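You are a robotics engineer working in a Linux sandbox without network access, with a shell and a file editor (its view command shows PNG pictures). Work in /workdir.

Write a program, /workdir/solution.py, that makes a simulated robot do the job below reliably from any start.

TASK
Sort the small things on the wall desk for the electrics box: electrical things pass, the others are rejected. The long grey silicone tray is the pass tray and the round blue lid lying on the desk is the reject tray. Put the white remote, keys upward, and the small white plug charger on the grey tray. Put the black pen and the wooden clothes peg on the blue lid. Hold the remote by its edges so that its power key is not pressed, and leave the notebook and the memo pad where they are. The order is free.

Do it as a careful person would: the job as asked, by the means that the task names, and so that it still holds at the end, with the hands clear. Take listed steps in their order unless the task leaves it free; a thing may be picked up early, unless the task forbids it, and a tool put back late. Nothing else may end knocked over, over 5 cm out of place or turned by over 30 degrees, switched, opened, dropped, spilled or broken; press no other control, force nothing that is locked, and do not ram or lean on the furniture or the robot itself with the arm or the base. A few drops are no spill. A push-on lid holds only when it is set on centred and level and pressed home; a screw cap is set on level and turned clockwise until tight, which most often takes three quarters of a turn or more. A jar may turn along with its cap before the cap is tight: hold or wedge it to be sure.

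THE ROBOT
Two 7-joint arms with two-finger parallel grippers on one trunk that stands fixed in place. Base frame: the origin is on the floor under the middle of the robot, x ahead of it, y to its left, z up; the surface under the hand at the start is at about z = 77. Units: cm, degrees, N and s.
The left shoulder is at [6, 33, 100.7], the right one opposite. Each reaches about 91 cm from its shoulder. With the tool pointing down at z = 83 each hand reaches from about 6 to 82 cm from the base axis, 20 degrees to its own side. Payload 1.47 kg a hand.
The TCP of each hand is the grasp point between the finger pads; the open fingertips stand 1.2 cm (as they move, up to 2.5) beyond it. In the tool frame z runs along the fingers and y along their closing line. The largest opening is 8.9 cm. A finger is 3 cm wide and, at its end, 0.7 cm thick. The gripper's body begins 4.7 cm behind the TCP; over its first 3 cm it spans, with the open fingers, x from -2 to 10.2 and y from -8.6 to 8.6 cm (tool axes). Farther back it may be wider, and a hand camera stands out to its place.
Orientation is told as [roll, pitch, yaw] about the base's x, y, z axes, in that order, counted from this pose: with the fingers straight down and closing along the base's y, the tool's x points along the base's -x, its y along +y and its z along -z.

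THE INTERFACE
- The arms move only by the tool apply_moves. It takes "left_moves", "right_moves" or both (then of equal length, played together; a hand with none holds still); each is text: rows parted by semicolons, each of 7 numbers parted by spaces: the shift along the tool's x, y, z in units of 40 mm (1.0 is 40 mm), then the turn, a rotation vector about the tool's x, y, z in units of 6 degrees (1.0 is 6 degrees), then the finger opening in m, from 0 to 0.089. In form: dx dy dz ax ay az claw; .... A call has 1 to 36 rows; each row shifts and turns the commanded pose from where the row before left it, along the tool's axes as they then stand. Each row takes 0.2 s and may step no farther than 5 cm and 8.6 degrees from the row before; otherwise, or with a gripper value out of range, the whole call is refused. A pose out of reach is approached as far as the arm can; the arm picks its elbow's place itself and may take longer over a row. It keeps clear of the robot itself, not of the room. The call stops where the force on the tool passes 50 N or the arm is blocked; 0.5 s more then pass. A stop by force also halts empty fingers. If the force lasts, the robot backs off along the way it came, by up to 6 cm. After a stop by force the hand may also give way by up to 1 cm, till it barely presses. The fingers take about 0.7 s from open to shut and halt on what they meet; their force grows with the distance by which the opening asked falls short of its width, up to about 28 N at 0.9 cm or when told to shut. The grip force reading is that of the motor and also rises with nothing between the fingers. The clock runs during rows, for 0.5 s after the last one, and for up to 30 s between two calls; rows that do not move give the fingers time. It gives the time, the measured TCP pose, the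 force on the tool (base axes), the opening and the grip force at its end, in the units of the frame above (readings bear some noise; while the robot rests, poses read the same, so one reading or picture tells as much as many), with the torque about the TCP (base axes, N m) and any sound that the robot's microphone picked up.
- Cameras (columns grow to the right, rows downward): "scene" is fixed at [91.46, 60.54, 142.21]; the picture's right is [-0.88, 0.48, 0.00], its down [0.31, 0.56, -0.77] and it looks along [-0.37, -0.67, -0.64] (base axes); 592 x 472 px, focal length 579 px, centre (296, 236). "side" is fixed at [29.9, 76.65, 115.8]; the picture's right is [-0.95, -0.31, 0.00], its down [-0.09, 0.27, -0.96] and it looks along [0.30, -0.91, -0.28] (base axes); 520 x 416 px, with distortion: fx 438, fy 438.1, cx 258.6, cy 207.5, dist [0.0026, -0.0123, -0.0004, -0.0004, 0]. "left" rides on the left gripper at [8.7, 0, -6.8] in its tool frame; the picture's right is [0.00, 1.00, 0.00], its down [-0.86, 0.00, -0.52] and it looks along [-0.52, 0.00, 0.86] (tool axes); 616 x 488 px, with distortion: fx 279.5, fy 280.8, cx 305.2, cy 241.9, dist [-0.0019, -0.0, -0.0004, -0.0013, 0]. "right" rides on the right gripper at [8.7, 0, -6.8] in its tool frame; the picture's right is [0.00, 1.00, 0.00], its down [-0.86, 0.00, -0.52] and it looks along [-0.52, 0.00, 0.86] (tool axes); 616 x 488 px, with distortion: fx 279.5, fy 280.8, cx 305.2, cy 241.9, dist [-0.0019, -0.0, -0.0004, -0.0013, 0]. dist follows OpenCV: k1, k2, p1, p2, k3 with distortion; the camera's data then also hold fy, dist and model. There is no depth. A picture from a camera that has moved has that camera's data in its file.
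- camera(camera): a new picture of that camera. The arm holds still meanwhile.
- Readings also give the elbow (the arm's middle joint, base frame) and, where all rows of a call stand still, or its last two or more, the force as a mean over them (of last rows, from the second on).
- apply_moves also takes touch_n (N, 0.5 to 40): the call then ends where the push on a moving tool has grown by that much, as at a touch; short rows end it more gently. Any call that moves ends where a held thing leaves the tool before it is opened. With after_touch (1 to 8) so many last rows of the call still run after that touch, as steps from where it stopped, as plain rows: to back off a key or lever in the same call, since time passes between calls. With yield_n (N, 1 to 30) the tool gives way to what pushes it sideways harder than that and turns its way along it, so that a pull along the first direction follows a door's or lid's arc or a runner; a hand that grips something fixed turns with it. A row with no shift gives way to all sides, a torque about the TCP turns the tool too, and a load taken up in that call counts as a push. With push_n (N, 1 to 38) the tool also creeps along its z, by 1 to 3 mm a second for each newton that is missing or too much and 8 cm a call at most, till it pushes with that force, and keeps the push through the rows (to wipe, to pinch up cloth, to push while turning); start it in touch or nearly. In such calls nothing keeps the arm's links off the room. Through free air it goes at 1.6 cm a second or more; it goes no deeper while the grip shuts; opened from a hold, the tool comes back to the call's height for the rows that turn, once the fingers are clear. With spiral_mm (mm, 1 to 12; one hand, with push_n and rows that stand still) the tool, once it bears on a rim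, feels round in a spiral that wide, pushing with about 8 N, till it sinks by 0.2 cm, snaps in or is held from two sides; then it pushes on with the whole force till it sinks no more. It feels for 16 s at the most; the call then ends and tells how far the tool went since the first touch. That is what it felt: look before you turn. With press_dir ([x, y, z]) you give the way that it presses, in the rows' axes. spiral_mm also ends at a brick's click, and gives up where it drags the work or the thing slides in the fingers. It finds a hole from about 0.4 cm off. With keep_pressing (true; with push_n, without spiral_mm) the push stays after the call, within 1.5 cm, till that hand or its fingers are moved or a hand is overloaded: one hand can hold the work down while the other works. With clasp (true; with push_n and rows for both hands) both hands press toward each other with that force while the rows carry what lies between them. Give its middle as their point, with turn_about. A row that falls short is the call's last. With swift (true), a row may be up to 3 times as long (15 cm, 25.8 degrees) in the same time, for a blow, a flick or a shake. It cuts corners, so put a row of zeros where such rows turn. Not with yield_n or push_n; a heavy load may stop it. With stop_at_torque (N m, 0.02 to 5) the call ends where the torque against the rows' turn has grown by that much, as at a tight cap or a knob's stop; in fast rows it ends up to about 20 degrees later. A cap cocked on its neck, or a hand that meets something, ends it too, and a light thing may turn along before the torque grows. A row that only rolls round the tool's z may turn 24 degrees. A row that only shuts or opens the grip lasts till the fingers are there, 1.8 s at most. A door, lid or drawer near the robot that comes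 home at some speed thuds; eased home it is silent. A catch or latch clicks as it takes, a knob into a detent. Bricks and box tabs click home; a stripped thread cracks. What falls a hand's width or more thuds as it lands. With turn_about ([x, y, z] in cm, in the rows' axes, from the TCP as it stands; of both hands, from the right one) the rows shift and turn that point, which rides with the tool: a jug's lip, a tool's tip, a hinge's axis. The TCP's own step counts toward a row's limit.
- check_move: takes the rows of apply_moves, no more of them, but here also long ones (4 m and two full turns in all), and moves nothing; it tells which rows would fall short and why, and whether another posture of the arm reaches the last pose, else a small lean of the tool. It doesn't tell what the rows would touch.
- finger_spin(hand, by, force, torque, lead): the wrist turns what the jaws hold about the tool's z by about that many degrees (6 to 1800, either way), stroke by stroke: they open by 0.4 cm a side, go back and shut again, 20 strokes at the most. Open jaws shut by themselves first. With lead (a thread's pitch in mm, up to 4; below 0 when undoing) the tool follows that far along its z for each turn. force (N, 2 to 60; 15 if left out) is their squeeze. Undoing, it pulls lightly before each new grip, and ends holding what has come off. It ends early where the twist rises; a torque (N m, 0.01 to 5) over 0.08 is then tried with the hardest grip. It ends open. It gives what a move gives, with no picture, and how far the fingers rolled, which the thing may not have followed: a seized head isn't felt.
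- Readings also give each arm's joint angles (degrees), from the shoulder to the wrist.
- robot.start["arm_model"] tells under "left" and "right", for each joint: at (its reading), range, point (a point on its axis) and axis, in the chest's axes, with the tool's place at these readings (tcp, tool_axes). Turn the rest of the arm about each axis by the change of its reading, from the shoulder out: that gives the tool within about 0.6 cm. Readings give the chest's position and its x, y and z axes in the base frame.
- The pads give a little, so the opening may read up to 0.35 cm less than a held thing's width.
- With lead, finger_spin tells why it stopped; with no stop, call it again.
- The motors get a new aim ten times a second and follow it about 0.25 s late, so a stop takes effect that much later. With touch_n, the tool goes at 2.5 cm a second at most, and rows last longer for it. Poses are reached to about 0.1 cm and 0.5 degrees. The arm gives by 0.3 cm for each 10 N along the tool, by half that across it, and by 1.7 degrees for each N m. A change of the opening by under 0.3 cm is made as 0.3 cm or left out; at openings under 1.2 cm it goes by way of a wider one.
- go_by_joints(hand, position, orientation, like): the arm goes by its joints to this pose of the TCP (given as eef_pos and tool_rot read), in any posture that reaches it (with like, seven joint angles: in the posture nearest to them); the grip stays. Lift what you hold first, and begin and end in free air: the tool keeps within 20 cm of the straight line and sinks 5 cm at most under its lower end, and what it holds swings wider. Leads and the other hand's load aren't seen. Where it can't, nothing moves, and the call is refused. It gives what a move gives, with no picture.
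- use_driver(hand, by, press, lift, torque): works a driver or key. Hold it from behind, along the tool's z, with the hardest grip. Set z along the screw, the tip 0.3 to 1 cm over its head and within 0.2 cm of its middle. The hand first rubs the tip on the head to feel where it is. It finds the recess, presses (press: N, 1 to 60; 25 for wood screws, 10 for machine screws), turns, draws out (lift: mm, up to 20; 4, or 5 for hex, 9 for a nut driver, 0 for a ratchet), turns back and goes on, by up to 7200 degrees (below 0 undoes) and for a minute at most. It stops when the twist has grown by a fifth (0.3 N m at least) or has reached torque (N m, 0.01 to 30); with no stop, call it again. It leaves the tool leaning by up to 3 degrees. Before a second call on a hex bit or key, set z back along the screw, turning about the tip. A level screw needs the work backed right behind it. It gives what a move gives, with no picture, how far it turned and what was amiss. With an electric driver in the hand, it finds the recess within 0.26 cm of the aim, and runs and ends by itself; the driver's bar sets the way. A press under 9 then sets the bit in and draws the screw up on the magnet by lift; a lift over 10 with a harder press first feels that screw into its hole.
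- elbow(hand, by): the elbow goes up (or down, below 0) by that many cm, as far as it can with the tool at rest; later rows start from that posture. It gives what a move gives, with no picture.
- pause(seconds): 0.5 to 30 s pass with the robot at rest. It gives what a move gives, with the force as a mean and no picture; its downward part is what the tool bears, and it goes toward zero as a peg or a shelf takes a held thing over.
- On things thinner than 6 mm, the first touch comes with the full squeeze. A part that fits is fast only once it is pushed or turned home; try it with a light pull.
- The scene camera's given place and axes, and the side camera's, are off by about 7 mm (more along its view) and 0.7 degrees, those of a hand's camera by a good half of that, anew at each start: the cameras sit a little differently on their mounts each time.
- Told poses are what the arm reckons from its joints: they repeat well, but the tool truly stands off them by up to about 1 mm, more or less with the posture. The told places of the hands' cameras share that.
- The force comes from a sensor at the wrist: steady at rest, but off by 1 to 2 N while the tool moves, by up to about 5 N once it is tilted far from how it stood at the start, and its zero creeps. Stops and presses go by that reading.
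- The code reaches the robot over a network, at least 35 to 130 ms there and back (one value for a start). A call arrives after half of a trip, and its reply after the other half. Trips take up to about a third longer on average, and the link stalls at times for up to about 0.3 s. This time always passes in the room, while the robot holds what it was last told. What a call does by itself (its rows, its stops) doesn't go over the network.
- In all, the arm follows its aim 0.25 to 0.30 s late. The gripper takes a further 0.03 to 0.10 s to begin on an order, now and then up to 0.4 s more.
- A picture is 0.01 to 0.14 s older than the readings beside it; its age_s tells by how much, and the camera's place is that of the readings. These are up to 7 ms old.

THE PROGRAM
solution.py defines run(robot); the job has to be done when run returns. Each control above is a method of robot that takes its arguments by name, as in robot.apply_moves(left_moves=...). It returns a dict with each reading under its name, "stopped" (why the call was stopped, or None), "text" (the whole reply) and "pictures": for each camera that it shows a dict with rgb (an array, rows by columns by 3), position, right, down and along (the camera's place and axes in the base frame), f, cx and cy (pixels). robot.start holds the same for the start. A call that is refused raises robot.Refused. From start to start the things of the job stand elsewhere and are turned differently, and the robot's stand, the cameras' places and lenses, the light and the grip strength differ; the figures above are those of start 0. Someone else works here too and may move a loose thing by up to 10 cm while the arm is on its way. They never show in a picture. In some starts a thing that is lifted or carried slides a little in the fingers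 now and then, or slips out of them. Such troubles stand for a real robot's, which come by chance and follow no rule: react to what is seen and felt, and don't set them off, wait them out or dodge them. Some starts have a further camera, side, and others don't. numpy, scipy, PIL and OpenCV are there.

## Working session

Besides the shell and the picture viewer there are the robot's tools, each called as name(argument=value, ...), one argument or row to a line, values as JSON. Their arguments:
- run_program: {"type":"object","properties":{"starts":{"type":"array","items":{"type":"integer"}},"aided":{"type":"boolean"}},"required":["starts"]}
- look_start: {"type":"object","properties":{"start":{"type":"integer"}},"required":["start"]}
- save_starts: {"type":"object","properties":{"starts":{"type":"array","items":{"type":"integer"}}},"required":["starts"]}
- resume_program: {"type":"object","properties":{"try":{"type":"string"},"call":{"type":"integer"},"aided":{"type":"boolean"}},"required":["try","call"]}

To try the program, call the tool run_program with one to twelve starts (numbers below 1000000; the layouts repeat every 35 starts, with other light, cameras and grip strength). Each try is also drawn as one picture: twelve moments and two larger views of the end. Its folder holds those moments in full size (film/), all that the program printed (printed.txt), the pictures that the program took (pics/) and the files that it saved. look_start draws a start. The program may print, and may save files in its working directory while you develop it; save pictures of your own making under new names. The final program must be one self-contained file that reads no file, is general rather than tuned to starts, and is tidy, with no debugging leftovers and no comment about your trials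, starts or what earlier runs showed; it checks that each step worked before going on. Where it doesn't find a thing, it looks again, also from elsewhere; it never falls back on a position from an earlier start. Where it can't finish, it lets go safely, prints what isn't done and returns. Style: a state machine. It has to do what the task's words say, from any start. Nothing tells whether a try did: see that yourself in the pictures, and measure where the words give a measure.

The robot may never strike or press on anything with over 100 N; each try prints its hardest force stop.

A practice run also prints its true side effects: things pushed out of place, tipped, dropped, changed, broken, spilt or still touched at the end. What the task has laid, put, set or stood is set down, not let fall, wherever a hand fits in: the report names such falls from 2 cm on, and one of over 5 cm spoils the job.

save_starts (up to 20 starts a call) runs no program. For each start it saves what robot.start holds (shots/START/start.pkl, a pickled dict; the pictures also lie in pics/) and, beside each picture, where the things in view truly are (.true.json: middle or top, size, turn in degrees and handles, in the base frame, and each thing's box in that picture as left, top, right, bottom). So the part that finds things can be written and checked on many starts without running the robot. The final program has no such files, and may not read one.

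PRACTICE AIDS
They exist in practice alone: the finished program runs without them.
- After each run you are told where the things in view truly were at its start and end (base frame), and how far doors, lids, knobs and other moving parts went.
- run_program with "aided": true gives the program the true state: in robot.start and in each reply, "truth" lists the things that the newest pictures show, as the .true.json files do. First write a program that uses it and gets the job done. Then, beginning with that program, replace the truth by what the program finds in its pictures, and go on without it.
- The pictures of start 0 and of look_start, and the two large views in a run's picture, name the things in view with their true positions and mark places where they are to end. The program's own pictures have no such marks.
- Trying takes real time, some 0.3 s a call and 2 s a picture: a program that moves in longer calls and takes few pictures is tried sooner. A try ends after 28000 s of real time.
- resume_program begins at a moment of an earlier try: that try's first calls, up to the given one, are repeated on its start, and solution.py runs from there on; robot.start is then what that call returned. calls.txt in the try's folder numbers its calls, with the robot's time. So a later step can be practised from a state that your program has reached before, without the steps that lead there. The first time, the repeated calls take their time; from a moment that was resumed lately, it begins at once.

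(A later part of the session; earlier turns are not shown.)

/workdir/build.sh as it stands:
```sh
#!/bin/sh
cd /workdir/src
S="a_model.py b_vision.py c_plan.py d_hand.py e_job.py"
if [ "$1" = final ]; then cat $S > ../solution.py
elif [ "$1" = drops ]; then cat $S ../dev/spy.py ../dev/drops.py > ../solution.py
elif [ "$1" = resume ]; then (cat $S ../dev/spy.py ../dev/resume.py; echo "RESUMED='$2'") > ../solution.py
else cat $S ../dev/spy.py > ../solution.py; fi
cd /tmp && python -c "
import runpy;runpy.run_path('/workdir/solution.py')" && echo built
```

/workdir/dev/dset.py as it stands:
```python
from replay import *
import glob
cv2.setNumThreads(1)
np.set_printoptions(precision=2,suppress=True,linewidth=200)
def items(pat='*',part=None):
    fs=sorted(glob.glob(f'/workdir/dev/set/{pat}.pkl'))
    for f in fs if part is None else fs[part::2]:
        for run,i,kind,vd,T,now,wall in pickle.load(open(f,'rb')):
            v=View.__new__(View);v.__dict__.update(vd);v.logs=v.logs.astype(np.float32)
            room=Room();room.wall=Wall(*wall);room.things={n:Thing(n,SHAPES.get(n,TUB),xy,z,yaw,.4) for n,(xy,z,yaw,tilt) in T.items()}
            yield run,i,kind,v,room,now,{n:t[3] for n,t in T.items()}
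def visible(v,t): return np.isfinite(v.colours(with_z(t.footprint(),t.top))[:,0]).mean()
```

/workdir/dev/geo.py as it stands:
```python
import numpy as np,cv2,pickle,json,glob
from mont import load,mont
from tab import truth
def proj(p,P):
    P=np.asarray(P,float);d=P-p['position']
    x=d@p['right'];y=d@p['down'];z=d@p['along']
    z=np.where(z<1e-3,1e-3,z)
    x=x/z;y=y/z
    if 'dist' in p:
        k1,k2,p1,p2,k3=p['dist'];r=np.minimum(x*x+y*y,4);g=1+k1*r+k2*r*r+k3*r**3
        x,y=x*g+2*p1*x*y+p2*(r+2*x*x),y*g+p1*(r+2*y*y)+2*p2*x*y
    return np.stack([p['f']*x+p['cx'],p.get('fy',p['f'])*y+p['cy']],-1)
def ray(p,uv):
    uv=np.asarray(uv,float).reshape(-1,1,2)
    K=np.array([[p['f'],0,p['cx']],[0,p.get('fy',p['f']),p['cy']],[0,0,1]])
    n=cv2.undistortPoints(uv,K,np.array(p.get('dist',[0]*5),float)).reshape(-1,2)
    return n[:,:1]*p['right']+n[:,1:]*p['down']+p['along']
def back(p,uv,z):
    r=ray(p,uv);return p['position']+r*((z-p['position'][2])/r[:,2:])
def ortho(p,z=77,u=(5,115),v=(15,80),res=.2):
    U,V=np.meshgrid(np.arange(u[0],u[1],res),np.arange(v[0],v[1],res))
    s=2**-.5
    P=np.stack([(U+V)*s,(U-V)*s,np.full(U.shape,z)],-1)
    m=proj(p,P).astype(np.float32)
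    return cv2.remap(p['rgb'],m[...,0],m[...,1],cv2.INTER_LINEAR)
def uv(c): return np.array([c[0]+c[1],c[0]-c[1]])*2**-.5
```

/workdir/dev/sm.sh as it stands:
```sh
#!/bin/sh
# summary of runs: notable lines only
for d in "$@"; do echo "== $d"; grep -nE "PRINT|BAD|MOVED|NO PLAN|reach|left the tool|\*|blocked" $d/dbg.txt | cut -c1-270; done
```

View /workdir/runs/024_start6/film.png

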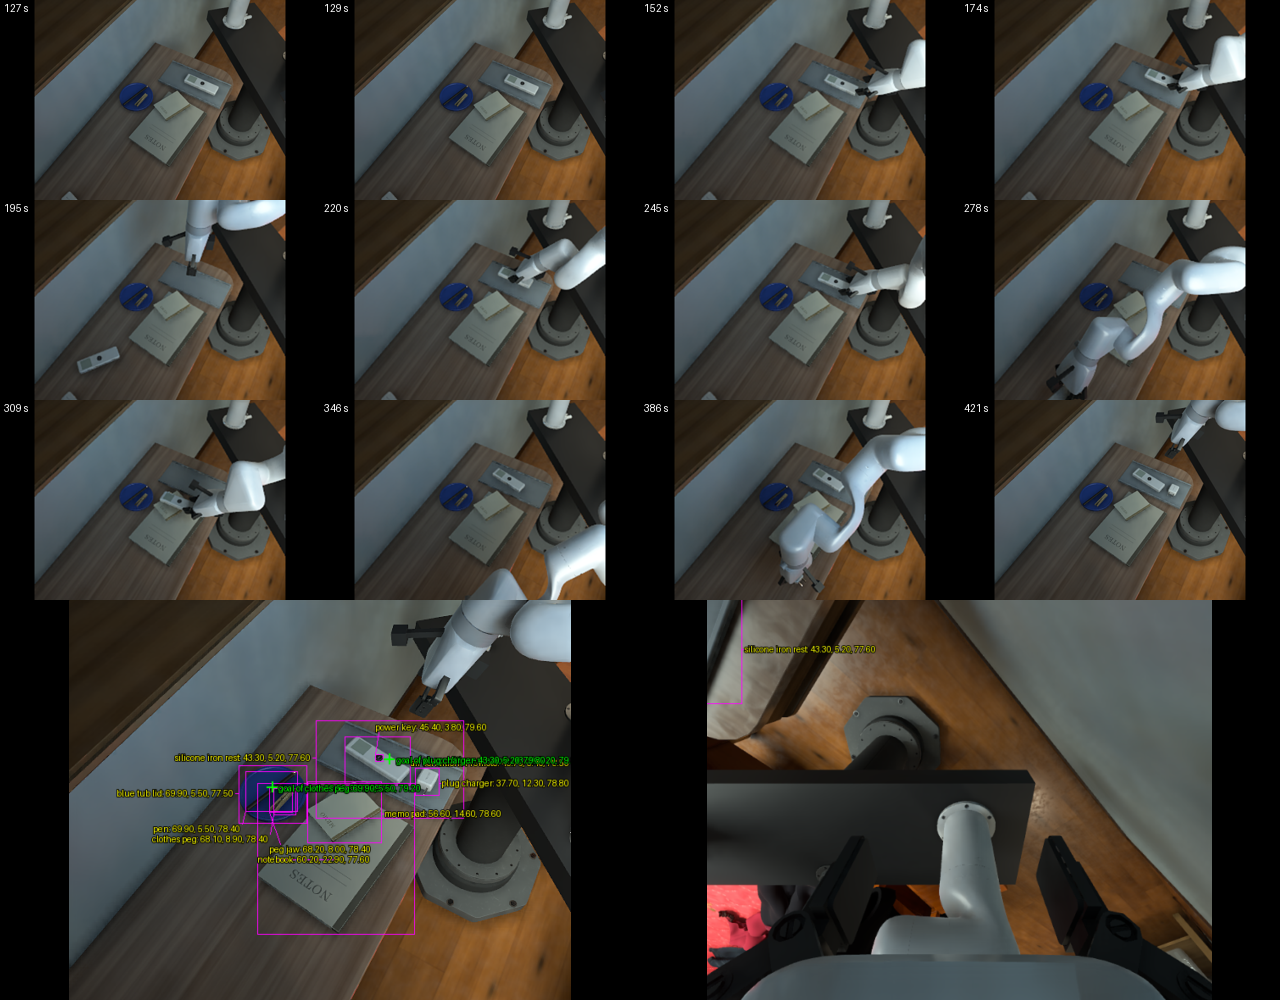

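```bash
cd /workdir; sh build.sh drops
```

```text
built
```

run_program(
  starts=[80,81,82,83,84],
  aided=true,
)

```text
start 80: the program ran to its end; ended at 431 s after 206 calls; force stops 0; side effects: pen was let fall 4 cm into its place; clothes peg was let fall 4 cm into its place; picture: runs/025_start80/film.png
truly, at the start (base frame, cm): air conditioner remote middle [57.6, 11.0, 79.1], turned -45.0 degrees; silicone iron rest middle [44.4, -10.4, 77.6], turned 45.0 degrees; pen middle [65.0, 10.7, 78.7], turned -55.0 degrees; blue tub lid middle [70.9, -10.1, 77.5], turned -45.0 degrees; clothes peg middle [65.6, -28.5, 77.5], turned -114.0 degrees; plug charger middle [73.5, 24.4, 78.2], turned 100.0 degrees; peg jaw middle [66.1, -29.3, 77.5], turned to -0.0 degrees (shut 0.0, open 15.0); power key middle [57.3, 10.6, 80.2], slid to -0.0 (shut 0.0, open 0.2); notebook middle [61.3, 7.3, 77.6], turned -51.0 degrees; memo pad middle [57.6, -1.0, 78.6], turned -69.0 degrees; right desk drawer middle [62.7, 2.9, 68.0], slid to 0.0 (shut 0.0, open 28.0)
truly, at the end (base frame, cm): air conditioner remote middle [42.0, -8.3, 78.5], turned -133.0 degrees; silicone iron rest middle [44.4, -10.4, 77.6], turned 45.0 degrees; pen middle [67.9, -1.8, 77.5], turned 124.0 degrees; blue tub lid middle [70.9, -10.1, 77.5], turned -45.0 degrees; clothes peg middle [68.6, -29.6, 77.5], turned -124.0 degrees; plug charger middle [51.2, -16.6, 78.8], turned 47.0 degrees; power key middle [41.6, -7.9, 79.6], slid to -0.0 (shut 0.0, open 0.2); memo pad middle [57.6, -1.0, 78.6], turned -69.0 degrees; notebook middle [61.3, 7.3, 77.6], turned -51.0 degrees; right desk drawer middle [62.7, 2.9, 68.0], slid to 0.0 (shut 0.0, open 28.0); peg jaw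 middle [67.8, -29.5, 77.5], turned to -0.0 degrees (shut 0.0, open 15.0)
truly, parts that move: peg jaw turns from 0 (shut) to 15 (open) degrees: -0 at the start, -0 to 8.9 on the way, -0 at the end; power key slides from 0 (shut) to 2 (open) mm: -0 at the start, -0 to -0 on the way, -0 at the end; right desk drawer slides from 0 (shut) to 280 (open) mm: 0 at the start, 0 to 0 on the way, 0 at the end; left desk drawer slides from 0 (shut) to 280 (open) mm: 0 at the start, 0 to 0 on the way, 0 at the end
Trouble in CARRY: forced drop
Trouble in CARRY: forced drop
Trouble in CARRY: forced drop
Trouble in CARRY: forced drop
Trouble in CARRY: forced drop
Trouble in GRASP: the fingers did not close on the pen
Trouble in GRASP: the fingers did not close on the pen
Trouble in GRASP: the fingers did not close on the pen
Trouble in GRASP: the fingers did not close on the pen
Trouble in GRASP: the fingers did not close on the pen
Not done: the pen is not on the lid.
Not done: the peg is not on the lid.

start 81: the program ran to its end; ended at 387 s after 204 calls; force stops 0; side effects: none; picture: runs/025_start81/film.png
truly, at the start (base frame, cm): air conditioner remote middle [55.4, 18.4, 79.1], turned -45.0 degrees; silicone iron rest middle [40.1, -4.0, 77.6], turned -141.0 degrees; pen middle [62.8, 18.1, 78.7], turned -55.0 degrees; blue tub lid middle [68.7, -2.7, 77.5], turned -45.0 degrees; clothes peg middle [61.2, -11.2, 77.5], turned -83.0 degrees; plug charger middle [85.7, 44.8, 78.2], turned 2.0 degrees; power key middle [55.1, 18.0, 80.2], slid to -0.0 (shut 0.0, open 0.2); peg jaw middle [62.0, -11.6, 77.5], turned to -0.0 degrees (shut 0.0, open 15.0); memo pad middle [55.4, 6.4, 78.6], turned -69.0 degrees; notebook middle [59.1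, 14.7, 77.6], turned -51.0 degrees; right desk drawer middle [55.6, 10.0, 68.0], slid to 0.0 (shut 0.0, open 28.0)
truly, at the end (base frame, cm): air conditioner remote middle [37.9, -1.5, 78.5], turned -142.0 degrees; silicone iron rest middle [40.1, -4.0, 77.6], turned -141.0 degrees; pen middle [68.3, -3.4, 78.4], turned -41.0 degrees; blue tub lid middle [68.6, -2.8, 77.5], turned -45.0 degrees; clothes peg middle [65.6, -0.8, 78.4], turned -129.0 degrees; plug charger middle [46.5, -10.3, 78.8], turned 39.0 degrees; power key middle [37.6, -1.1, 79.6], slid to -0.0 (shut 0.0, open 0.2); memo pad middle [55.4, 6.4, 78.6], turned -69.0 degrees; notebook middle [59.1, 14.7, 77.6], turned -51.0 degrees; peg jaw middle [65.8, -1.6, 78.4], turned to -0.0 degrees (shut 0.0, open 15.0); right desk drawer middle [55.6, 10.0, 68.0], slid to 0.0 (shut 0.0, open 28.0)
truly, parts that move: power key slides from 0 (shut) to 2 (open) mm: -0 at the start, -0 to -0 on the way, -0 at the end; peg jaw turns from 0 (shut) to 15 (open) degrees: -0 at the start, -0 to -0 on the way, -0 at the end; right desk drawer slides from 0 (shut) to 280 (open) mm: 0 at the start, 0 to 0 on the way, 0 at the end; left desk drawer slides from 0 (shut) to 280 (open) mm: 0 at the start, 0 to 0 on the way, 0 at the end
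Trouble in CARRY: forced drop
Trouble in GRASP: the pen is not where it was
Trouble in CARRY: forced drop
Trouble in CARRY: forced drop
Trouble in CARRY: forced drop
Trouble in GRASP: the charger is not where it was
Trouble in CARRY: forced drop
Trouble in CARRY: the left hand was stopped in row 13 (left hand): the held thing left the tool
Trouble in GRASP: the charger is not where it was
Trouble in GRASP: the charger is not where it was
Trouble in GRASP: the charger is not where it was
Trouble in GRASP: the charger is not where it was

start 82: the program ran to its end; ended at 365 s after 180 calls; force stops 0; side effects: none; picture: runs/025_start82/film.png
truly, at the start (base frame, cm): air conditioner remote middle [60.9, 7.7, 79.1], turned -45.0 degrees; silicone iron rest middle [47.7, -13.8, 77.6], turned 45.0 degrees; pen middle [68.3, 7.4, 78.7], turned -55.0 degrees; blue tub lid middle [74.3, -13.4, 77.5], turned -45.0 degrees; clothes peg middle [58.5, -28.5, 77.5], turned 41.0 degrees; plug charger middle [78.9, 23.8, 78.2], turned 79.0 degrees; power key middle [60.6, 7.3, 80.2], slid to -0.0 (shut 0.0, open 0.2); notebook middle [64.6, 4.0, 77.6], turned -51.0 degrees; memo pad middle [61.0, -4.4, 78.6], turned -69.0 degrees; peg jaw middle [58.4, -27.7, 77.5], turned to -0.0 degrees (shut 0.0, open 15.0); right desk drawer middle [66.3, -0.6, 68.0], slid to 0.0 (shut 0.0, open 28.0)
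truly, at the end (base frame, cm): air conditioner remote middle [45.6, -11.4, 78.5], turned 46.0 degrees; silicone iron rest middle [47.7, -13.8, 77.6], turned 45.0 degrees; pen middle [74.2, -13.7, 78.4], turned -40.0 degrees; blue tub lid middle [74.4, -13.4, 77.5], turned -45.0 degrees; clothes peg middle [71.9, -11.3, 78.4], turned 50.0 degrees; plug charger middle [53.6, -19.5, 80.7], turned 62.0 degrees; peg jaw middle [71.7, -10.4, 78.4], turned to -0.0 degrees (shut 0.0, open 15.0); memo pad middle [60.9, -4.3, 78.6], turned -69.0 degrees; notebook middle [64.6, 4.0, 77.6], turned -51.0 degrees; power key middle [45.9, -11.7, 79.6], slid to -0.0 (shut 0.0, open 0.2); right desk drawer middle [66.3, -0.6, 68.0], slid to 0.0 (shut 0.0, open 28.0)
truly, parts that move: power key slides from 0 (shut) to 2 (open) mm: -0 at the start, -0 to -0 on the way, -0 at the end; peg jaw turns from 0 (shut) to 15 (open) degrees: -0 at the start, -0 to -0 on the way, -0 at the end; right desk drawer slides from 0 (shut) to 280 (open) mm: 0 at the start, 0 to 0 on the way, 0 at the end
Trouble in CARRY: forced drop
Trouble in CARRY: forced drop
Trouble in CARRY: forced drop
Trouble in CARRY: forced drop
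Trouble in CARRY: forced drop

start 83: the program ran to its end; ended at 326 s after 174 calls; force stops 0; side effects: pen was let fall 4 cm into its place; picture: runs/025_start83/film.png
truly, at the start (base frame, cm): air conditioner remote middle [65.5, 7.3, 79.1], turned -45.0 degrees; silicone iron rest middle [52.3, -14.1, 77.6], turned 45.0 degrees; pen middle [72.9, 7.0, 78.7], turned -55.0 degrees; blue tub lid middle [78.8, -13.8, 77.5], turned -45.0 degrees; clothes peg middle [70.7, -27.2, 77.5], turned -82.0 degrees; plug charger middle [89.9, 27.1, 78.2], turned 44.0 degrees; power key middle [65.2, 7.0, 80.2], slid to -0.0 (shut 0.0, open 0.2); notebook middle [69.2, 3.6, 77.6], turned -51.0 degrees; memo pad middle [65.6, -4.7, 78.6], turned -69.0 degrees; peg jaw middle [71.5, -27.5, 77.5], turned to -0.0 degrees (shut 0.0, open 15.0); right desk drawer middle [66.3, -0.6, 68.0], slid to 0.0 (shut 0.0, open 28.0)
truly, at the end (base frame, cm): air conditioner remote middle [50.4, -11.4, 78.5], turned -135.0 degrees; silicone iron rest middle [52.3, -14.1, 77.6], turned 45.0 degrees; pen middle [76.5, -4.0, 77.7], turned -50.0 degrees; blue tub lid middle [78.9, -13.7, 77.5], turned -45.0 degrees; clothes peg middle [75.4, -14.4, 78.4], turned -79.0 degrees; plug charger middle [58.4, -20.6, 78.8], turned -137.0 degrees; peg jaw middle [76.2, -14.7, 78.4], turned to -0.0 degrees (shut 0.0, open 15.0); memo pad middle [65.5, -4.7, 78.6], turned -69.0 degrees; notebook middle [69.2, 3.6, 77.6], turned -51.0 degrees; power key middle [50.1, -11.1, 79.6], slid to -0.0 (shut 0.0, open 0.2); right desk drawer middle [66.3, -0.6, 68.0], slid to 0.0 (shut 0.0, open 28.0)
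truly, parts that move: power key slides from 0 (shut) to 2 (open) mm: -0 at the start, -0 to -0 on the way, -0 at the end; peg jaw turns from 0 (shut) to 15 (open) degrees: -0 at the start, -0 to -0 on the way, -0 at the end; right desk drawer slides from 0 (shut) to 280 (open) mm: 0 at the start, 0 to 0 on the way, 0 at the end; left desk drawer slides from 0 (shut) to 280 (open) mm: 0 at the start, 0 to 0 on the way, 0 at the end
Trouble in CARRY: forced drop
Trouble in CARRY: forced drop
Trouble in CARRY: forced drop
Trouble in GRASP: the remote is not where it was
Trouble in CARRY: forced drop
Trouble in CARRY: the left hand was stopped in row 11 (left hand): the held thing left the tool
Trouble in CARRY: the left hand was stopped in row 6 (left hand): the held thing left the tool
Trouble in CARRY: forced drop
Not done: the pen is not on the lid.

start 84: the program ran to its end; ended at 388 s after 198 calls; force stops 0; side effects: none; picture: runs/025_start84/film.png
truly, at the start (base frame, cm): air conditioner remote middle [62.2, 6.5, 79.1], turned -45.0 degrees; silicone iron rest middle [48.9, -15.0, 77.6], turned 45.0 degrees; pen middle [69.5, 6.2, 78.7], turned -55.0 degrees; blue tub lid middle [75.4, -14.6, 77.5], turned -45.0 degrees; clothes peg middle [66.9, -26.1, 77.5], turned -8.0 degrees; plug charger middle [88.4, 8.9, 78.2], turned 109.0 degrees; power key middle [61.8, 6.1, 80.2], slid to -0.0 (shut 0.0, open 0.2); peg jaw middle [67.5, -25.5, 77.5], turned to -0.0 degrees (shut 0.0, open 15.0); notebook middle [65.8, 2.8, 77.6], turned -51.0 degrees; memo pad middle [62.2, -5.6, 78.6], turned -69.0 degrees; right desk drawer middle [62.7, 2.9, 68.0], slid to 0.0 (shut 0.0, open 28.0)
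truly, at the end (base frame, cm): air conditioner remote middle [46.9, -12.4, 78.5], turned -135.0 degrees; silicone iron rest middle [48.9, -15.0, 77.6], turned 45.0 degrees; pen middle [74.9, -14.5, 78.4], turned 111.0 degrees; blue tub lid middle [75.4, -14.6, 77.5], turned -44.0 degrees; clothes peg middle [74.1, -11.7, 78.4], turned 19.0 degrees; plug charger middle [55.9, -20.7, 78.8], turned 45.0 degrees; power key middle [46.6, -12.1, 79.6], slid to -0.0 (shut 0.0, open 0.2); memo pad middle [62.2, -5.6, 78.6], turned -69.0 degrees; notebook middle [65.8, 2.8, 77.6], turned -51.0 degrees; peg jaw middle [74.4, -10.8, 78.4], turned to -0.0 degrees (shut 0.0, open 15.0); right desk drawer middle [62.7, 2.9, 68.0], slid to 0.0 (shut 0.0, open 28.0)
truly, parts that move: power key slides from 0 (shut) to 2 (open) mm: -0 at the start, -0 to -0 on the way, -0 at the end; peg jaw turns from 0 (shut) to 15 (open) degrees: -0 at the start, -0 to -0 on the way, -0 at the end; right desk drawer slides from 0 (shut) to 280 (open) mm: 0 at the start, 0 to 0 on the way, 0 at the end; left desk drawer slides from 0 (shut) to 280 (open) mm: 0 at the start, 0 to 0 on the way, 0 at the end
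Trouble in CARRY: forced drop
Trouble in CARRY: forced drop
Trouble in CARRY: forced drop
Trouble in CARRY: forced drop
Trouble in CARRY: forced drop
Trouble in GRASP: the fingers did not come down beside the charger
Trouble in GRASP: the fingers did not come down beside the charger
Trouble in CARRY: the left hand was stopped in row 16 (left hand): the held thing left the tool
```

```bash
cd /workdir; sh dev/sm.sh runs/025_start80 runs/025_start82 runs/025_start83 | cut -c1-220 | grep -v "elbow \["; grep -nE "plan|NO PLAN" runs/025_start80/dbg.txt | cut -c1-160
```

```text
== runs/025_start80
31:PRINT forced drop pen 5 17 [66.9  5.3]
32:PRINT Trouble in CARRY: forced drop
59:PRINT forced drop pen 8 13 [69.1 -4.7]
60:PRINT Trouble in CARRY: forced drop
71:  look 49 right lid(-0.1 0.2 0) notebook(0.3 -0.1 -0) memo(0.1 0.1 1) remote(0.1 -0.0 1) pen MOVED(3.4)(1.0 0.1 -0) | sought | cpu 0.6
73:  NO PLAN pen (array([68.3, -1.4]), 34)
93:PRINT forced drop peg 1 15 [ 66.  -28.2]
94:PRINT Trouble in CARRY: forced drop
99:  look 67 right peg MOVED(2.9)(-0.3 -0.5 -0 tilt180) | sought | cpu 0.3
102:  NO PLAN pen (array([68.3, -1.4]), 34)
103:  NO PLAN peg (array([ 68.3, -29.1]), 236)
108:  look 70 left memo(0.2 -0.1 2) remote(0.2 0.1 1) pen(1.0 0.2 13) BAD | sought | cpu 0.4
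121:PRINT forced drop remote 1 25 [57.7 11.2]
122:PRINT Trouble in CARRY: forced drop
127:  look 83 left memo(0.2 -0.2 2) remote(0.2 0.0 1) pen(1.0 0.1 13) BAD | sought | cpu 0.4
130:  NO PLAN pen (array([68.3, -1.4]), 47)
131:  NO PLAN peg (array([ 68.3, -29.1]), 236)
139:  look 89 right memo(0.2 -0.1 5) remote(0.3 -0.0 -0) pen(1.2 0.1 11) BAD | sought | cpu 0.4
159:  NO PLAN pen (array([68.5, -1.3]), 45)
160:  NO PLAN peg (array([ 68.3, -29.1]), 236)
165:  look 105 left charger(0.3 -0.2 -12) BAD | sought | cpu 0.3
169:  look 107 left charger=(0.3 -0.2 -12) BAD | sought | cpu 0.2
178:PRINT forced drop charger 27 34 [55.3 -9.1]
179:PRINT Trouble in CARRY: forced drop
187:  NO PLAN pen (array([68.5, -1.3]), 45)
188:  NO PLAN peg (array([ 68.3, -29.1]), 236)
192:  look 120 left lid=(-0.1 0.2 0) notebook=(0.3 -0.1 -0) memo(-0.4 0.1 0) remote=(0.3 -0.1 -1) charger(0.5 0.2 1) pen=(1.2 0.1 11) BAD | sought | cpu 0.6
212:  NO PLAN pen (array([68.5, -1.3]), 45)
213:  NO PLAN peg (array([ 68.3, -29.1]), 236)
239:PRINT Trouble in GRASP: the fingers did not close on the pen
258:PRINT Trouble in GRASP: the fingers did not close on the pen
278:PRINT Trouble in GRASP: the fingers did not close on the pen
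298:PRINT Trouble in GRASP: the fingers did not close on the pen
318:PRINT Trouble in GRASP: the fingers did not close on the pen
326:  NO PLAN peg (array([ 68.3, -29.1]), 236)
334:  NO PLAN peg (array([ 68.3, -29.1]), 236)
342:PRINT Not done: the pen is not on the lid.
343:PRINT Not done: the peg is not on the lid.
== runs/025_start82
28:PRINT forced drop pen 12 17 [72.7 -7.5]
29:PRINT Trouble in CARRY: forced drop
34:  look 23 right lid(-0.1 0.3 0) pen MOVED(16.6)(0.6 -13.1 12) BAD | sought | cpu 0.4
37:  NO PLAN pen (array([63.7,  5.8]), 45)
54:PRINT forced drop peg 17 17 [ 72.1 -10.4]
55:PRINT Trouble in CARRY: forced drop
63:  NO PLAN pen (array([63.7,  5.8]), 45)
87:  NO PLAN pen (array([63.7,  5.8]), 45)
88:  NO PLAN remote (array([61. ,  7.9]), 45)
106:PRINT forced drop charger 30 37 [ 57.8 -13.3]
107:PRINT Trouble in CARRY: forced drop
116:  look 72 left lid(-0.0 -0.1 0) tray=(0.4 -0.1 0) notebook(-0.0 -0.2 -1) memo(0.0 -0.3 -2) remote=(0.2 0.1 -0) pen(0.3 -13.8 15) BAD peg(-0.1 0.0 -0) | sought charger | cpu 1.1
118:  look 74 left lid=(-0.0 -0.1 0) notebook=(-0.0 -0.2 -1) charger* MOVED(9.8)(-1.1 -0.9 -167 tilt90) BAD peg=(-0.1 0.0 -0) tub(0.0 0.1 0) | sought | cpu 1.0
120:  NO PLAN pen (array([63.6,  6.6]), 48)
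124:  look 76 left tray=(0.4 -0.1 0) memo(-0.2 0.2 -0) remote=(0.2 0.1 -0) charger* MOVED(5.5)(2.0 0.4 -104 tilt90) BAD | sought | cpu 0.6
137:PRINT forced drop remote 22 25 [46.7 -9.2]
138:PRINT Trouble in CARRY: forced drop
143:  look 89 left lid=(-0.0 -0.1 0) charger* MOVED(2.1)(0.6 0.3 -83 tilt90) BAD peg(-0.0 -0.0 -1) | sought remote | cpu 0.5
158:  look 99 right lid=(-0.0 -0.1 0) notebook(0.2 0.1 -0) memo=(-0.2 0.2 -0) charger=*(0.6 0.3 -83 tilt90) BAD peg(0.4 0.4 2) | sought pen | cpu 0.6
160:  look 101 right lid(0.0 0.1 0) tray=(0.4 -0.1 0) notebook=(0.2 0.1 -0) memo(0.3 -0.3 -1) remote=(0.0 -0.0 -1) charger*(0.6 -0.2 90 tilt90) BAD peg(0.2 0.1 -0) | sought pen | cpu 0.8
164:  look 105 right lid=(0.0 0.1 0) notebook(0.3 0.1 -0) memo(0.1 -0.3 -0) charger*(0.7 -0.3 82 tilt90) BAD peg(0.4 0.2 1) | sought pen | cpu 0.9
166:  look 107 right lid=(0.0 0.1 0) tray=(0.4 -0.1 0) memo(0.2 -0.4 -0) remote=(0.0 -0.0 -1) charger*(0.5 0.2 65 tilt90) BAD peg(0.1 -0.1 1) | sought pen | cpu 0.9
171:  look 112 left notebook(-0.0 0.1 0) memo(0.1 0.2 -0) remote=(0.0 -0.0 -1) charger(1.4 0.2 -130 tilt90) BAD pen MOVED(14.2)(0.1 -0.1 -1) | sought | cpu 0.7
173:  NO PLAN pen (array([71.2, -4.7]), 32)
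197:  NO PLAN pen (array([71.2, -4.7]), 32)
202:  look 130 right lid(-0.0 -0.2 0) charger* MOVED(2.5)(0.2 -0.3 85 tilt90) BAD pen=(0.1 -0.1 -1) peg(-0.2 -0.1 -1) | sought | cpu 0.4
205:  NO PLAN pen (array([71.2, -4.7]), 32)
209:  look 132 right lid(0.1 -0.1 0) memo=(0.1 0.2 -0) charger*(0.7 0.1 -90 tilt90) BAD pen(-0.2 0.5 -0) peg(-0.1 -0.1 -0) | sought | cpu 0.5
213:  look 134 right charger*(0.7 -0.1 -91 tilt90) BAD | sought | cpu 0.2
226:  look 145 right tray=(0.4 -0.1 0) remote(-0.0 -0.3 -0) charger*(1.2 0.1 159 tilt90) BAD | sought | cpu 0.3
248:PRINT forced drop pen 8 8 [ 74.3 -13.5]
249:PRINT Trouble in CARRY: forced drop
283:  look 180 right lid(0.1 0.2 0) tray=(0.4 -0.1 0) notebook=(-0.0 0.1 0) memo=(0.1 0.2 -0) remote=(-0.0 -0.3 -0) charger=*(1.2 0.1 159 tilt90) BAD pen(-0.2 -0.1 -1) peg(0.1 -0.2 -0) | sought | cpu 0.6
== runs/025_start83
32:PRINT forced drop pen 6 17 [75.5  0.1]
33:PRINT Trouble in CARRY: forced drop
57:PRINT forced drop pen 3 12 [75.9 -2.9]
58:PRINT Trouble in CARRY: forced drop
70:  NO PLAN pen (array([77.3, -4. ]), 40)
72:  NO PLAN pen (array([77.3, -4. ]), 40)
89:PRINT forced drop peg 7 11 [ 74.2 -18.8]
90:PRINT Trouble in CARRY: forced drop
95:  look 59 right lid(-0.1 -0.1 0) peg MOVED(3.9)(-0.1 0.2 -1) | sought | cpu 0.4
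98:  NO PLAN pen (array([77.3, -4. ]), 40)
122:  NO PLAN pen (array([77.3, -4. ]), 40)
132:PRINT Trouble in GRASP: the remote is not where it was
135:  look 81 left notebook=(0.2 0.0 0) memo(0.0 0.0 1) remote MOVED(2.9)(-0.0 0.0 -0) pen=(-0.2 0.5 -0) peg=(-0.2 0.0 0) | sought | cpu 0.3
138:  NO PLAN pen (array([77.3, -4. ]), 40)
155:PRINT forced drop remote 16 25 [56.5 -4.2]
156:PRINT Trouble in CARRY: forced drop
164:  NO PLAN pen (array([77.2, -3.8]), 44)
172:  look 100 left remote(-1.3 0.1 -3 tilt6) BAD | sought | cpu 0.2
178:   . 105 191.1 left 11 [50.64, -11.62, 83.71] [-0.1, 0.0, 134.3] F [0.0, 0.1, 0.2] gap 3.84 q [30, 41, 21, 83, -16, 59, 8] e [25, 20, 120] STOP stopped in row 11 (left hand): the held thing left the tool; the command
179:PRINT Trouble in CARRY: the left hand was stopped in row 11 (left hand): the held thing left the tool
187:  NO PLAN pen (array([77.2, -3.8]), 44)
211:  NO PLAN pen (array([77.2, -3.8]), 44)
224:   . 132 237.6 left 6 [88.43, 26.38, 85.06] [14.1, 44.1, -123.2] F [-1.8, 0.0, 1.3] gap 0.0 q [22, 71, -29, 45, -15, 39, 80] e [34, 24, 106] STOP stopped in row 6 (left hand): the held thing left the tool; the comman
225:PRINT Trouble in CARRY: the left hand was stopped in row 6 (left hand): the held thing left the tool
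229:  look 135 left charger MOVED(1.8)(-0.0 -0.0 2) tub(0.5 0.3 0) | sought | cpu 0.4
232:  NO PLAN pen (array([77.2, -3.8]), 44)
249:PRINT forced drop charger 32 41 [ 65.4 -10.6]
250:PRINT Trouble in CARRY: forced drop
254:  look 149 left lid=(-0.0 0.1 0) tray=(-0.1 -0.5 -1) charger MOVED(3.9)(0.1 -0.1 3 tilt19) peg(0.0 -0.2 1) | sought | cpu 0.5
257:  NO PLAN pen (array([77.2, -3.8]), 44)
283:  NO PLAN pen (array([77.2, -3.8]), 44)
291:  NO PLAN pen (array([77.2, -3.8]), 39)
297:  NO PLAN pen (array([77.2, -3.8]), 39)
303:PRINT Not done: the pen is not on the lid.
11:  plan pen CARRY right [65.5, 10.7, 81.2, 34.5, 10.0, 5.0] open 2.8 w 1.0 foot 78.2 cost 2.2 spot [71.0, -10.2, 77.9, 30.0] cpu 0.6
19:  plan pen CARRY right [65.6, 10.9, 81.3, 34.3, 15.0, 5.0] open 2.8 w 1.0 foot 78.2 cost 0.9 spot [71.0, -10.2, 77.9, 30.0] cpu 0.4
40:  plan pen CARRY right [66.1, 5.2, 80.9, 32.0, 5.0, 0.0] open 2.8 w 1.0 foot 78.2 cost 0.1 spot [71.0, -10.2, 77.9, 30.0] cpu 0.8
47:  plan pen CARRY right [65.9, 5.0, 80.9, 32.6, 5.0, 0.0] open 2.8 w 1.0 foot 78.2 cost 0.1 spot [71.0, -10.2, 77.9, 30.0] cpu 0.8
73:  NO PLAN pen (array([68.3, -1.4]), 34)
74:  plan peg CARRY right [65.7, -27.1, 80.5, 66.6, -35.0, -15.0] open 3.2 w 1.4 foot 77.0 cost 10.5 spot [67.6, -9.8, 77.9, 270.0] cpu 0.7
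81:  plan peg CARRY right [65.9, -26.7, 80.5, 66.4, -35.0, -15.0] open 3.2 w 1.4 foot 77.0 cost 8.5 spot [67.6, -9.8, 77.9, 270.0] cpu 0.5
102:  NO PLAN pen (array([68.3, -1.4]), 34)
103:  NO PLAN peg (array([ 68.3, -29.1]), 236)
104:  plan remote CARRY left [57.7, 11.1, 80.6, 45.5, 0.0, 0.0] open 6.8 w 4.8 foot 78.2 cost 1.5 spot [42.2, -8.5, 77.6, 316.9] cpu 0.5
109:  plan remote CARRY left [57.7, 11.2, 80.6, 45.7, 0.0, 0.0] open 6.8 w 4.8 foot 78.2 cost 0.0 spot [42.2, -8.5, 77.6, 316.9] cpu 0.3
130:  NO PLAN pen (array([68.3, -1.4]), 47)
131:  NO PLAN peg (array([ 68.3, -29.1]), 236)
132:  plan remote CARRY right [57.6, 11.2, 80.6, 47.7, 0.0, 0.0] open 6.8 w 4.8 foot 78.2 cost 1.5 spot [42.2, -8.5, 77.6, 316.9] cpu 0.4
140:  plan remote CARRY right [57.7, 11.2, 80.6, 46.9, 0.0, 0.0] open 6.8 w 4.8 foot 78.2 cost 0.0 spot [42.2, -8.5, 77.6, 316.9] cpu 0.3
159:  NO PLAN pen (array([68.5, -1.3]), 45)
160:  NO PLAN peg (array([ 68.3, -29.1]), 236)
161:  plan charger CARRY left [73.5, 23.3, 79.5, -79.3, 0.0, 0.0] open 6.0 w 3.6 foot 77.0 cost 1.5 spot [51.0, -16.7, 77.6, 406.9] cpu 0.7
166:  plan charger CARRY left [73.8, 23.9, 79.5, -92.0, 0.0, 0.0] open 6.0 w 3.6 foot 77.0 cost 0.0 spot [51.0, -16.7, 77.6, 406.9] cpu 0.3
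187:  NO PLAN pen (array([68.5, -1.3]), 45)
188:  NO PLAN peg (array([ 68.3, -29.1]), 236)
189:  plan charger CARRY left [55.6, -8.8, 81.5, -125.6, 0.0, 0.0] open 6.0 w 3.6 foot 79.0 cost 4.0 spot [51.0, -16.7, 77.6, 406.9] cpu 1.6
193:  plan charger CARRY left [55.6, -8.8, 81.5, -125.7, 0.0, 0.0] open 6.0 w 3.6 foot 79.0 cost 4.0 spot [51.0, -16.7, 77.6, 406.9] cpu 1.5
212:  NO PLAN pen (array([68.5, -1.3]), 45)
213:  NO PLAN peg (array([ 68.3, -29.1]), 236)
221:  plan pen CARRY right [70.5, -0.4, 80.1, 34.0, 20.0, -5.0] open 2.0 w 1.0 foot 77.0 cost 9.5 spot [70.9, -10.2, 77.9, 30.0] cpu 0.4
226:  plan pen CARRY right [68.5, -1.8, 81.8, 32.8, 10.0, 0.0] open 2.8 w 1.0 foot 79.0 cost 4.2 spot [70.9, -10.2, 77.9, 30.0] cpu 0.7
228:  plan pen CARRY right [68.5, -1.8, 81.8, 32.8, 10.0, 0.0] open 2.8 w 1.0 foot 79.0 cost 4.2 spot [70.9, -10.2, 77.9, 30.0] cpu 0.6
232:  plan pen CARRY right [68.4, -1.5, 81.7, 33.9, 5.0, 0.0] open 2.8 w 1.0 foot 79.0 cost 4.1 spot [70.9, -10.2, 77.9, 30.0] cpu 0.7
247:  plan pen CARRY right [68.4, -1.4, 81.9, 33.8, 20.0, 0.0] open 2.8 w 1.0 foot 79.0 cost 6.2 spot [70.9, -10.2, 77.9, 30.0] cpu 0.7
251:  plan pen CARRY right [68.5, -1.4, 81.9, 33.8, 20.0, 0.0] open 2.8 w 1.0 foot 79.0 cost 4.7 spot [70.9, -10.2, 77.9, 30.0] cpu 0.7
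266:  plan pen CARRY left [68.4, -1.4, 81.9, 34.0, 20.0, 0.0] open 2.8 w 1.0 foot 79.0 cost 6.2 spot [70.9, -10.2, 77.9, 330.0] cpu 0.9
271:  plan pen CARRY left [68.4, -1.3, 81.9, 34.0, 20.0, 0.0] open 2.8 w 1.0 foot 79.0 cost 4.7 spot [70.9, -10.2, 77.9, 330.0] cpu 0.8
286:  plan pen CARRY right [68.1, -1.5, 82.0, 33.8, 35.0, 0.0] open 2.8 w 1.0 foot 79.0 cost 7.6 spot [70.9, -10.2, 77.9, 30.0] cpu 1.2
291:  plan pen CARRY right [68.2, -1.6, 82.0, 33.7, 35.0, 0.0] open 2.8 w 1.0 foot 79.0 cost 6.1 spot [70.9, -10.2, 77.9, 30.0] cpu 0.7
306:  plan pen CARRY left [68.2, -1.5, 82.0, 33.5, 35.0, 0.0] open 2.8 w 1.0 foot 79.0 cost 7.6 spot [70.9, -10.2, 77.9, 10.0] cpu 1.2
311:  plan pen CARRY left [68.4, -1.9, 82.0, 33.2, 35.0, 0.0] open 2.8 w 1.0 foot 79.0 cost 6.1 spot [70.9, -10.2, 77.9, 10.0] cpu 0.7
326:  NO PLAN peg (array([ 68.3, -29.1]), 236)
334:  NO PLAN peg (array([ 68.3, -29.1]), 236)
```

View /workdir/runs/025_start80/film.png

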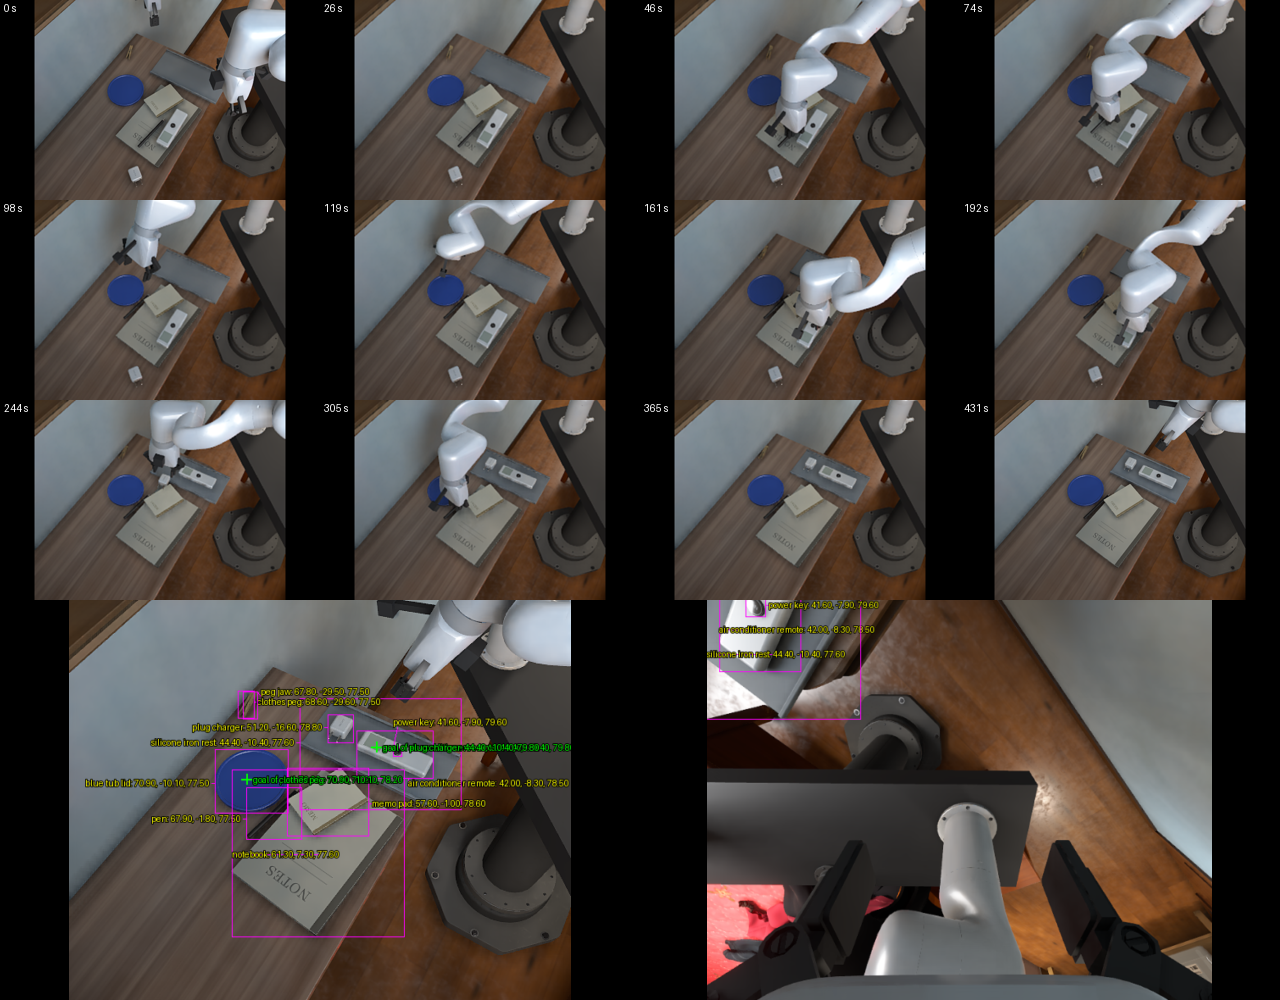

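```bash
cd /workdir; cat dev/slides.py | head -30; for d in runs/0*; do [ -f $d/dbg.txt ] || continue; awk -v d=$d '/^  plan /{t=$2} /PRINT.*(left the tool|slipped out)/{print d, t}' $d/dbg.txt; done | awk '{c[$2]++; l[$2]=l[$2]" "$1} END{for(k in c) print k, c[k], l[k]}' | sed 's#runs/##g'; ls -d runs/0* | wc -l
```

```text
import sys,glob,pickle,numpy as np
N=('pen','clothes peg','plug charger','air conditioner remote');tot=0
for d in sorted(glob.glob('/workdir/runs/'+(sys.argv[1] if len(sys.argv)>1 else '*'))):
    try: L=pickle.load(open(d+'/log.pkl','rb'))
    except Exception: continue
    ref={}
    for i,(n,k,r) in enumerate(L):
        if n!='apply_moves': continue
        h='left' if 'left_moves' in k else 'right';p=np.array(r[h+'_eef_pos']);T={t['name']:t for t in r.get('truth',[]) or [] if t['name'] in N}
        if r[h+'_grip_force']>12 and r[h+'_finger_gap']>.5:
            if not T: continue
            if h not in ref:
                nm=min(T,key=lambda n:np.linalg.norm(T[n]['centre']-p));t=T[nm];tot+=1
                ref[h]=dict(n=nm,i=i,dz=p[2]-t['foot_top_z'][0],dc=p[2]-t['centre'][2],dr=np.linalg.norm((p-t['centre'])[:2]),g=r[h+'_finger_gap'],rows=[])
            elif ref[h]['n'] in T:
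                R=ref[h];t=T[R['n']]
                R['rows'].append((i,p[2]-t['foot_top_z'][0]-R['dz'],p[2]-t['centre'][2]-R['dc'],np.linalg.norm((p-t['centre'])[:2])-R['dr'],t['tilt'] if R['n']!='pen' else 0,r[h+'_finger_gap']-R['g']))
        elif h in ref:
            R=ref.pop(h);a=np.array(R['rows']).reshape(-1,6)
            if len(a) and (np.abs(a[:,1]).max()>.5 or np.abs(a[:,3]).max()>.7): print(d[-12:],R['n'][-8:],R['i'],' | '.join('%d low %.1f mid %.1f r %.1f tilt %d gap %.2f'%tuple(x) for x in a[:3]))
print(tot)
pen 1  012_start36
remote 6  009_start4 013_start40 019_start54 019_start73 021_start6 025_start83
charger 11  009_start4 011_start14 011_start14 011_start17 018_start49 018_start50 024_start6 024_start6 025_start81 025_start83 025_start84
peg 1  014_start39
86
```

```bash
cd /workdir; sed -n 1,40p dev/sim.py; cat dev/spy.py | head -70
```

```text
"""planner-only simulation: random moves of one thing on the 20 known layouts. sim.py thing n part"""
from dset import *
from geo import load,truth,uv
from collections import Counter
import time
NAMES={'air conditioner remote':('remote',90),'silicone iron rest':('tray',90),'pen':('pen',-90),'blue tub lid':('lid',0),'clothes peg':('peg',0),'plug charger':('charger',0),'notebook':('notebook',90),'memo pad':('memo',90),'wet wipes tub':('tub',0)}
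def tthing(t):
    n,dy=NAMES[t['name']];xy=np.array(t['centre'][:2]);yaw=t['yaw']+dy
    if n=='charger': xy=xy-.85*heading(yaw)
    if n=='peg': xy=xy+.38*heading(yaw+90)
    return Thing(n,SHAPES.get(n,TUB),xy,t['foot_top_z'][0],yaw,.3)
WV={5:70.8,12:75.8,14:70.8,16:75.8}
def troom(i):
    T=truth(i);r=Room()
    for t in T.values():
        if t['name'] in NAMES: th=tthing(t);r.things[th.name]=th
    r.wall=Wall(-45,uv(T['right desk drawer']['centre'])[1]+28.4 if 'right desk drawer' in T else WV[i])
    return r
def job(i):
    r=R();r.start=load(i);r.Refused=KeyError;J=Job(r);J.room=troom(i);J.sought=set();return J
def put(J):
    n=J.transfer.thing.name;t=J.room.things[n];J.room.things[n]=replace(t,xy=J.spot[:2],z=J.spot[2],yaw=J.spot[3])
if __name__=='__main__':
  name=sys.argv[1];N=int(sys.argv[2]);part=int(sys.argv[3]);res=Counter()
  for i in range(part,20,2):
    J=job(i);rng=np.random.default_rng(i);room=J.room
    for n in GOALS:
        if n==name: break
        assert J.plan(n);put(J)
    t0=room.things[name];sh=J.hands['left'].arm.shoulder
    for k in range(N):
        while 1:
            t=t0 if k==0 else replace(t0,xy=t0.xy+rng.uniform(3,10)*heading(rng.uniform(0,360)),yaw=t0.yaw+rng.uniform(-20,20))
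            if name!='charger' and k: t=replace(t,z=float(room.support(name,t.xy)))
            fp=t.footprint()
            if k==0 or (room.clearance(with_z(fp,t.z+.2),0,name)>.5 and np.ptp(room.support(name,fp))<.1 and room.wall.distance(fp).max()<DESK_DEPTH): break
        room.things[name]=t;seq=[];r0=np.linalg.norm(t.xy-sh[:2])
        for _ in range(5):
            if not J.plan(name): seq.append('NONE');break
            g=J.transfer


import pickle as _pk,builtins as _bi,time as _tm
_F=open('dbg.txt','w')
def _log(*a): _bi.print(*a,file=_F,flush=True)
def print(*a): _log('PRINT',*a);_bi.print(*a)
_NAMES={'air conditioner remote':('remote',90),'silicone iron rest':('tray',90),'pen':('pen',-90),'blue tub lid':('lid',0),'clothes peg':('peg',0),'plug charger':('charger',0),'notebook':('notebook',90),'memo pad':('memo',90),'wet wipes tub':('tub',0)}
def _tthing(t):
    n,dy=_NAMES[t['name']];xy=np.array(t['centre'][:2]);yaw=t['yaw']+dy
    if n=='charger': xy=xy-.85*heading(yaw)
    if n=='peg' and t['tilt']<45: xy=xy+.38*heading(yaw+90)
    if n=='pen': xy=xy-.4*heading(yaw)
    return Thing(n,SHAPES.get(n,TUB),xy,t['foot_top_z'][0],yaw,t['tilt'])
class _Spy:
    def __init__(s,r): s.r=r;s.start=r.start;s.Refused=r.Refused;s.log=[('start',{},r.start)];s.truth={}
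    def __getattr__(s,n):
        f=getattr(s.r,n)
        def g(**k):
            r=f(**k);s.log.append((n,k,r))
            if n=='camera': s.truth={_NAMES[t['name']][0]:_tthing(t) for t in r.get('truth',[]) if t['name'] in _NAMES}
            if n in('apply_moves','elbow','go_by_joints'):
                h=k.get('hand') or ('left' if 'left_moves' in k else 'right')
                _log('   .',len(s.log)-1,r['clock'],h,k[h+'_moves'].count(';')+1 if n=='apply_moves' else n,r[h+'_eef_pos'],r[h+'_tool_rot'],'F',r[h+'_contact_force'],'gap',r[h+'_finger_gap'],'q',np.round(r[h+'_joint angles']).astype(int).tolist(),'e',np.round(r[h+'_elbow']).astype(int).tolist(),*[l for l in r['text'].split('\n') if 'reach' in l],'STOP '+str(r['stopped'])[:90] if r['stopped'] else '')
            return r
        return g
class _Job(Job):
    def look(s,names=SHAPES):
        t0=_tm.process_time();old=dict(s.room.things);seen=super().look(names);out=[]
        for n in [*SHAPES,'tub']:
            a=s.room.things.get(n);b=s.robot.truth.get(n)
            if n in seen or a is not old.get(n):
                m=n+('' if a is not old.get(n) else '=')+('*' if a.shape is not SHAPES.get(n,TUB) else '')
                if n in old and displaced(a,old[n])>1.5 and n not in('lid','tub'): m+=' MOVED(%.1f)'%displaced(a,old[n])
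                if b:
                    e=b.local(a.xy);dy=0 if n in('lid','tub') else wrap(a.yaw-b.yaw,360 if n in('peg','charger','remote') else 180)
                    m+='(%.1f %.1f %.0f%s)'%(*e,dy,' tilt%d'%b.error if b.error>3 and n not in('lid','pen') else '')+(' BAD' if np.linalg.norm(e)>1.2 or abs(wrap(dy,180))>8 else '')
                out.append(m)
        _log('  look',len(s.robot.log)-1,s.hand.name,' '.join(out),'| sought',*sorted(s.sought),'| cpu %.1f'%(_tm.process_time()-t0))
        return seen
    def plan(s,name):
        t0=_tm.process_time();ok=super().plan(name);g=s.transfer
        if ok: _log('  plan',name,s.sequel.name,g.arm.name,g.pose.round(1).tolist(),'open %.1f w %.1f foot %.1f cost %.1f'%(g.opening,g.grip.width(g.thing.shape),g.footing,g.cost),'spot',s.spot.round(1).tolist(),'cpu %.1f'%(_tm.process_time()-t0))
        else: _log('  NO PLAN',name,s.room.things.get(name) and (s.room.things[name].xy.round(1),round(s.room.things[name].yaw)))
        return ok
for _s in State:
    if _s is not State.END:
        def _w(self,_n=_s.name.lower()):
            _log(_n.upper());return getattr(Job,_n)(self)
        setattr(_Job,_s.name.lower(),_w)
def run(robot):
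    robot=_Spy(robot)
    try: _Job(robot).run()
    finally: _pk.dump(robot.log,open('log.pkl','wb'))
```

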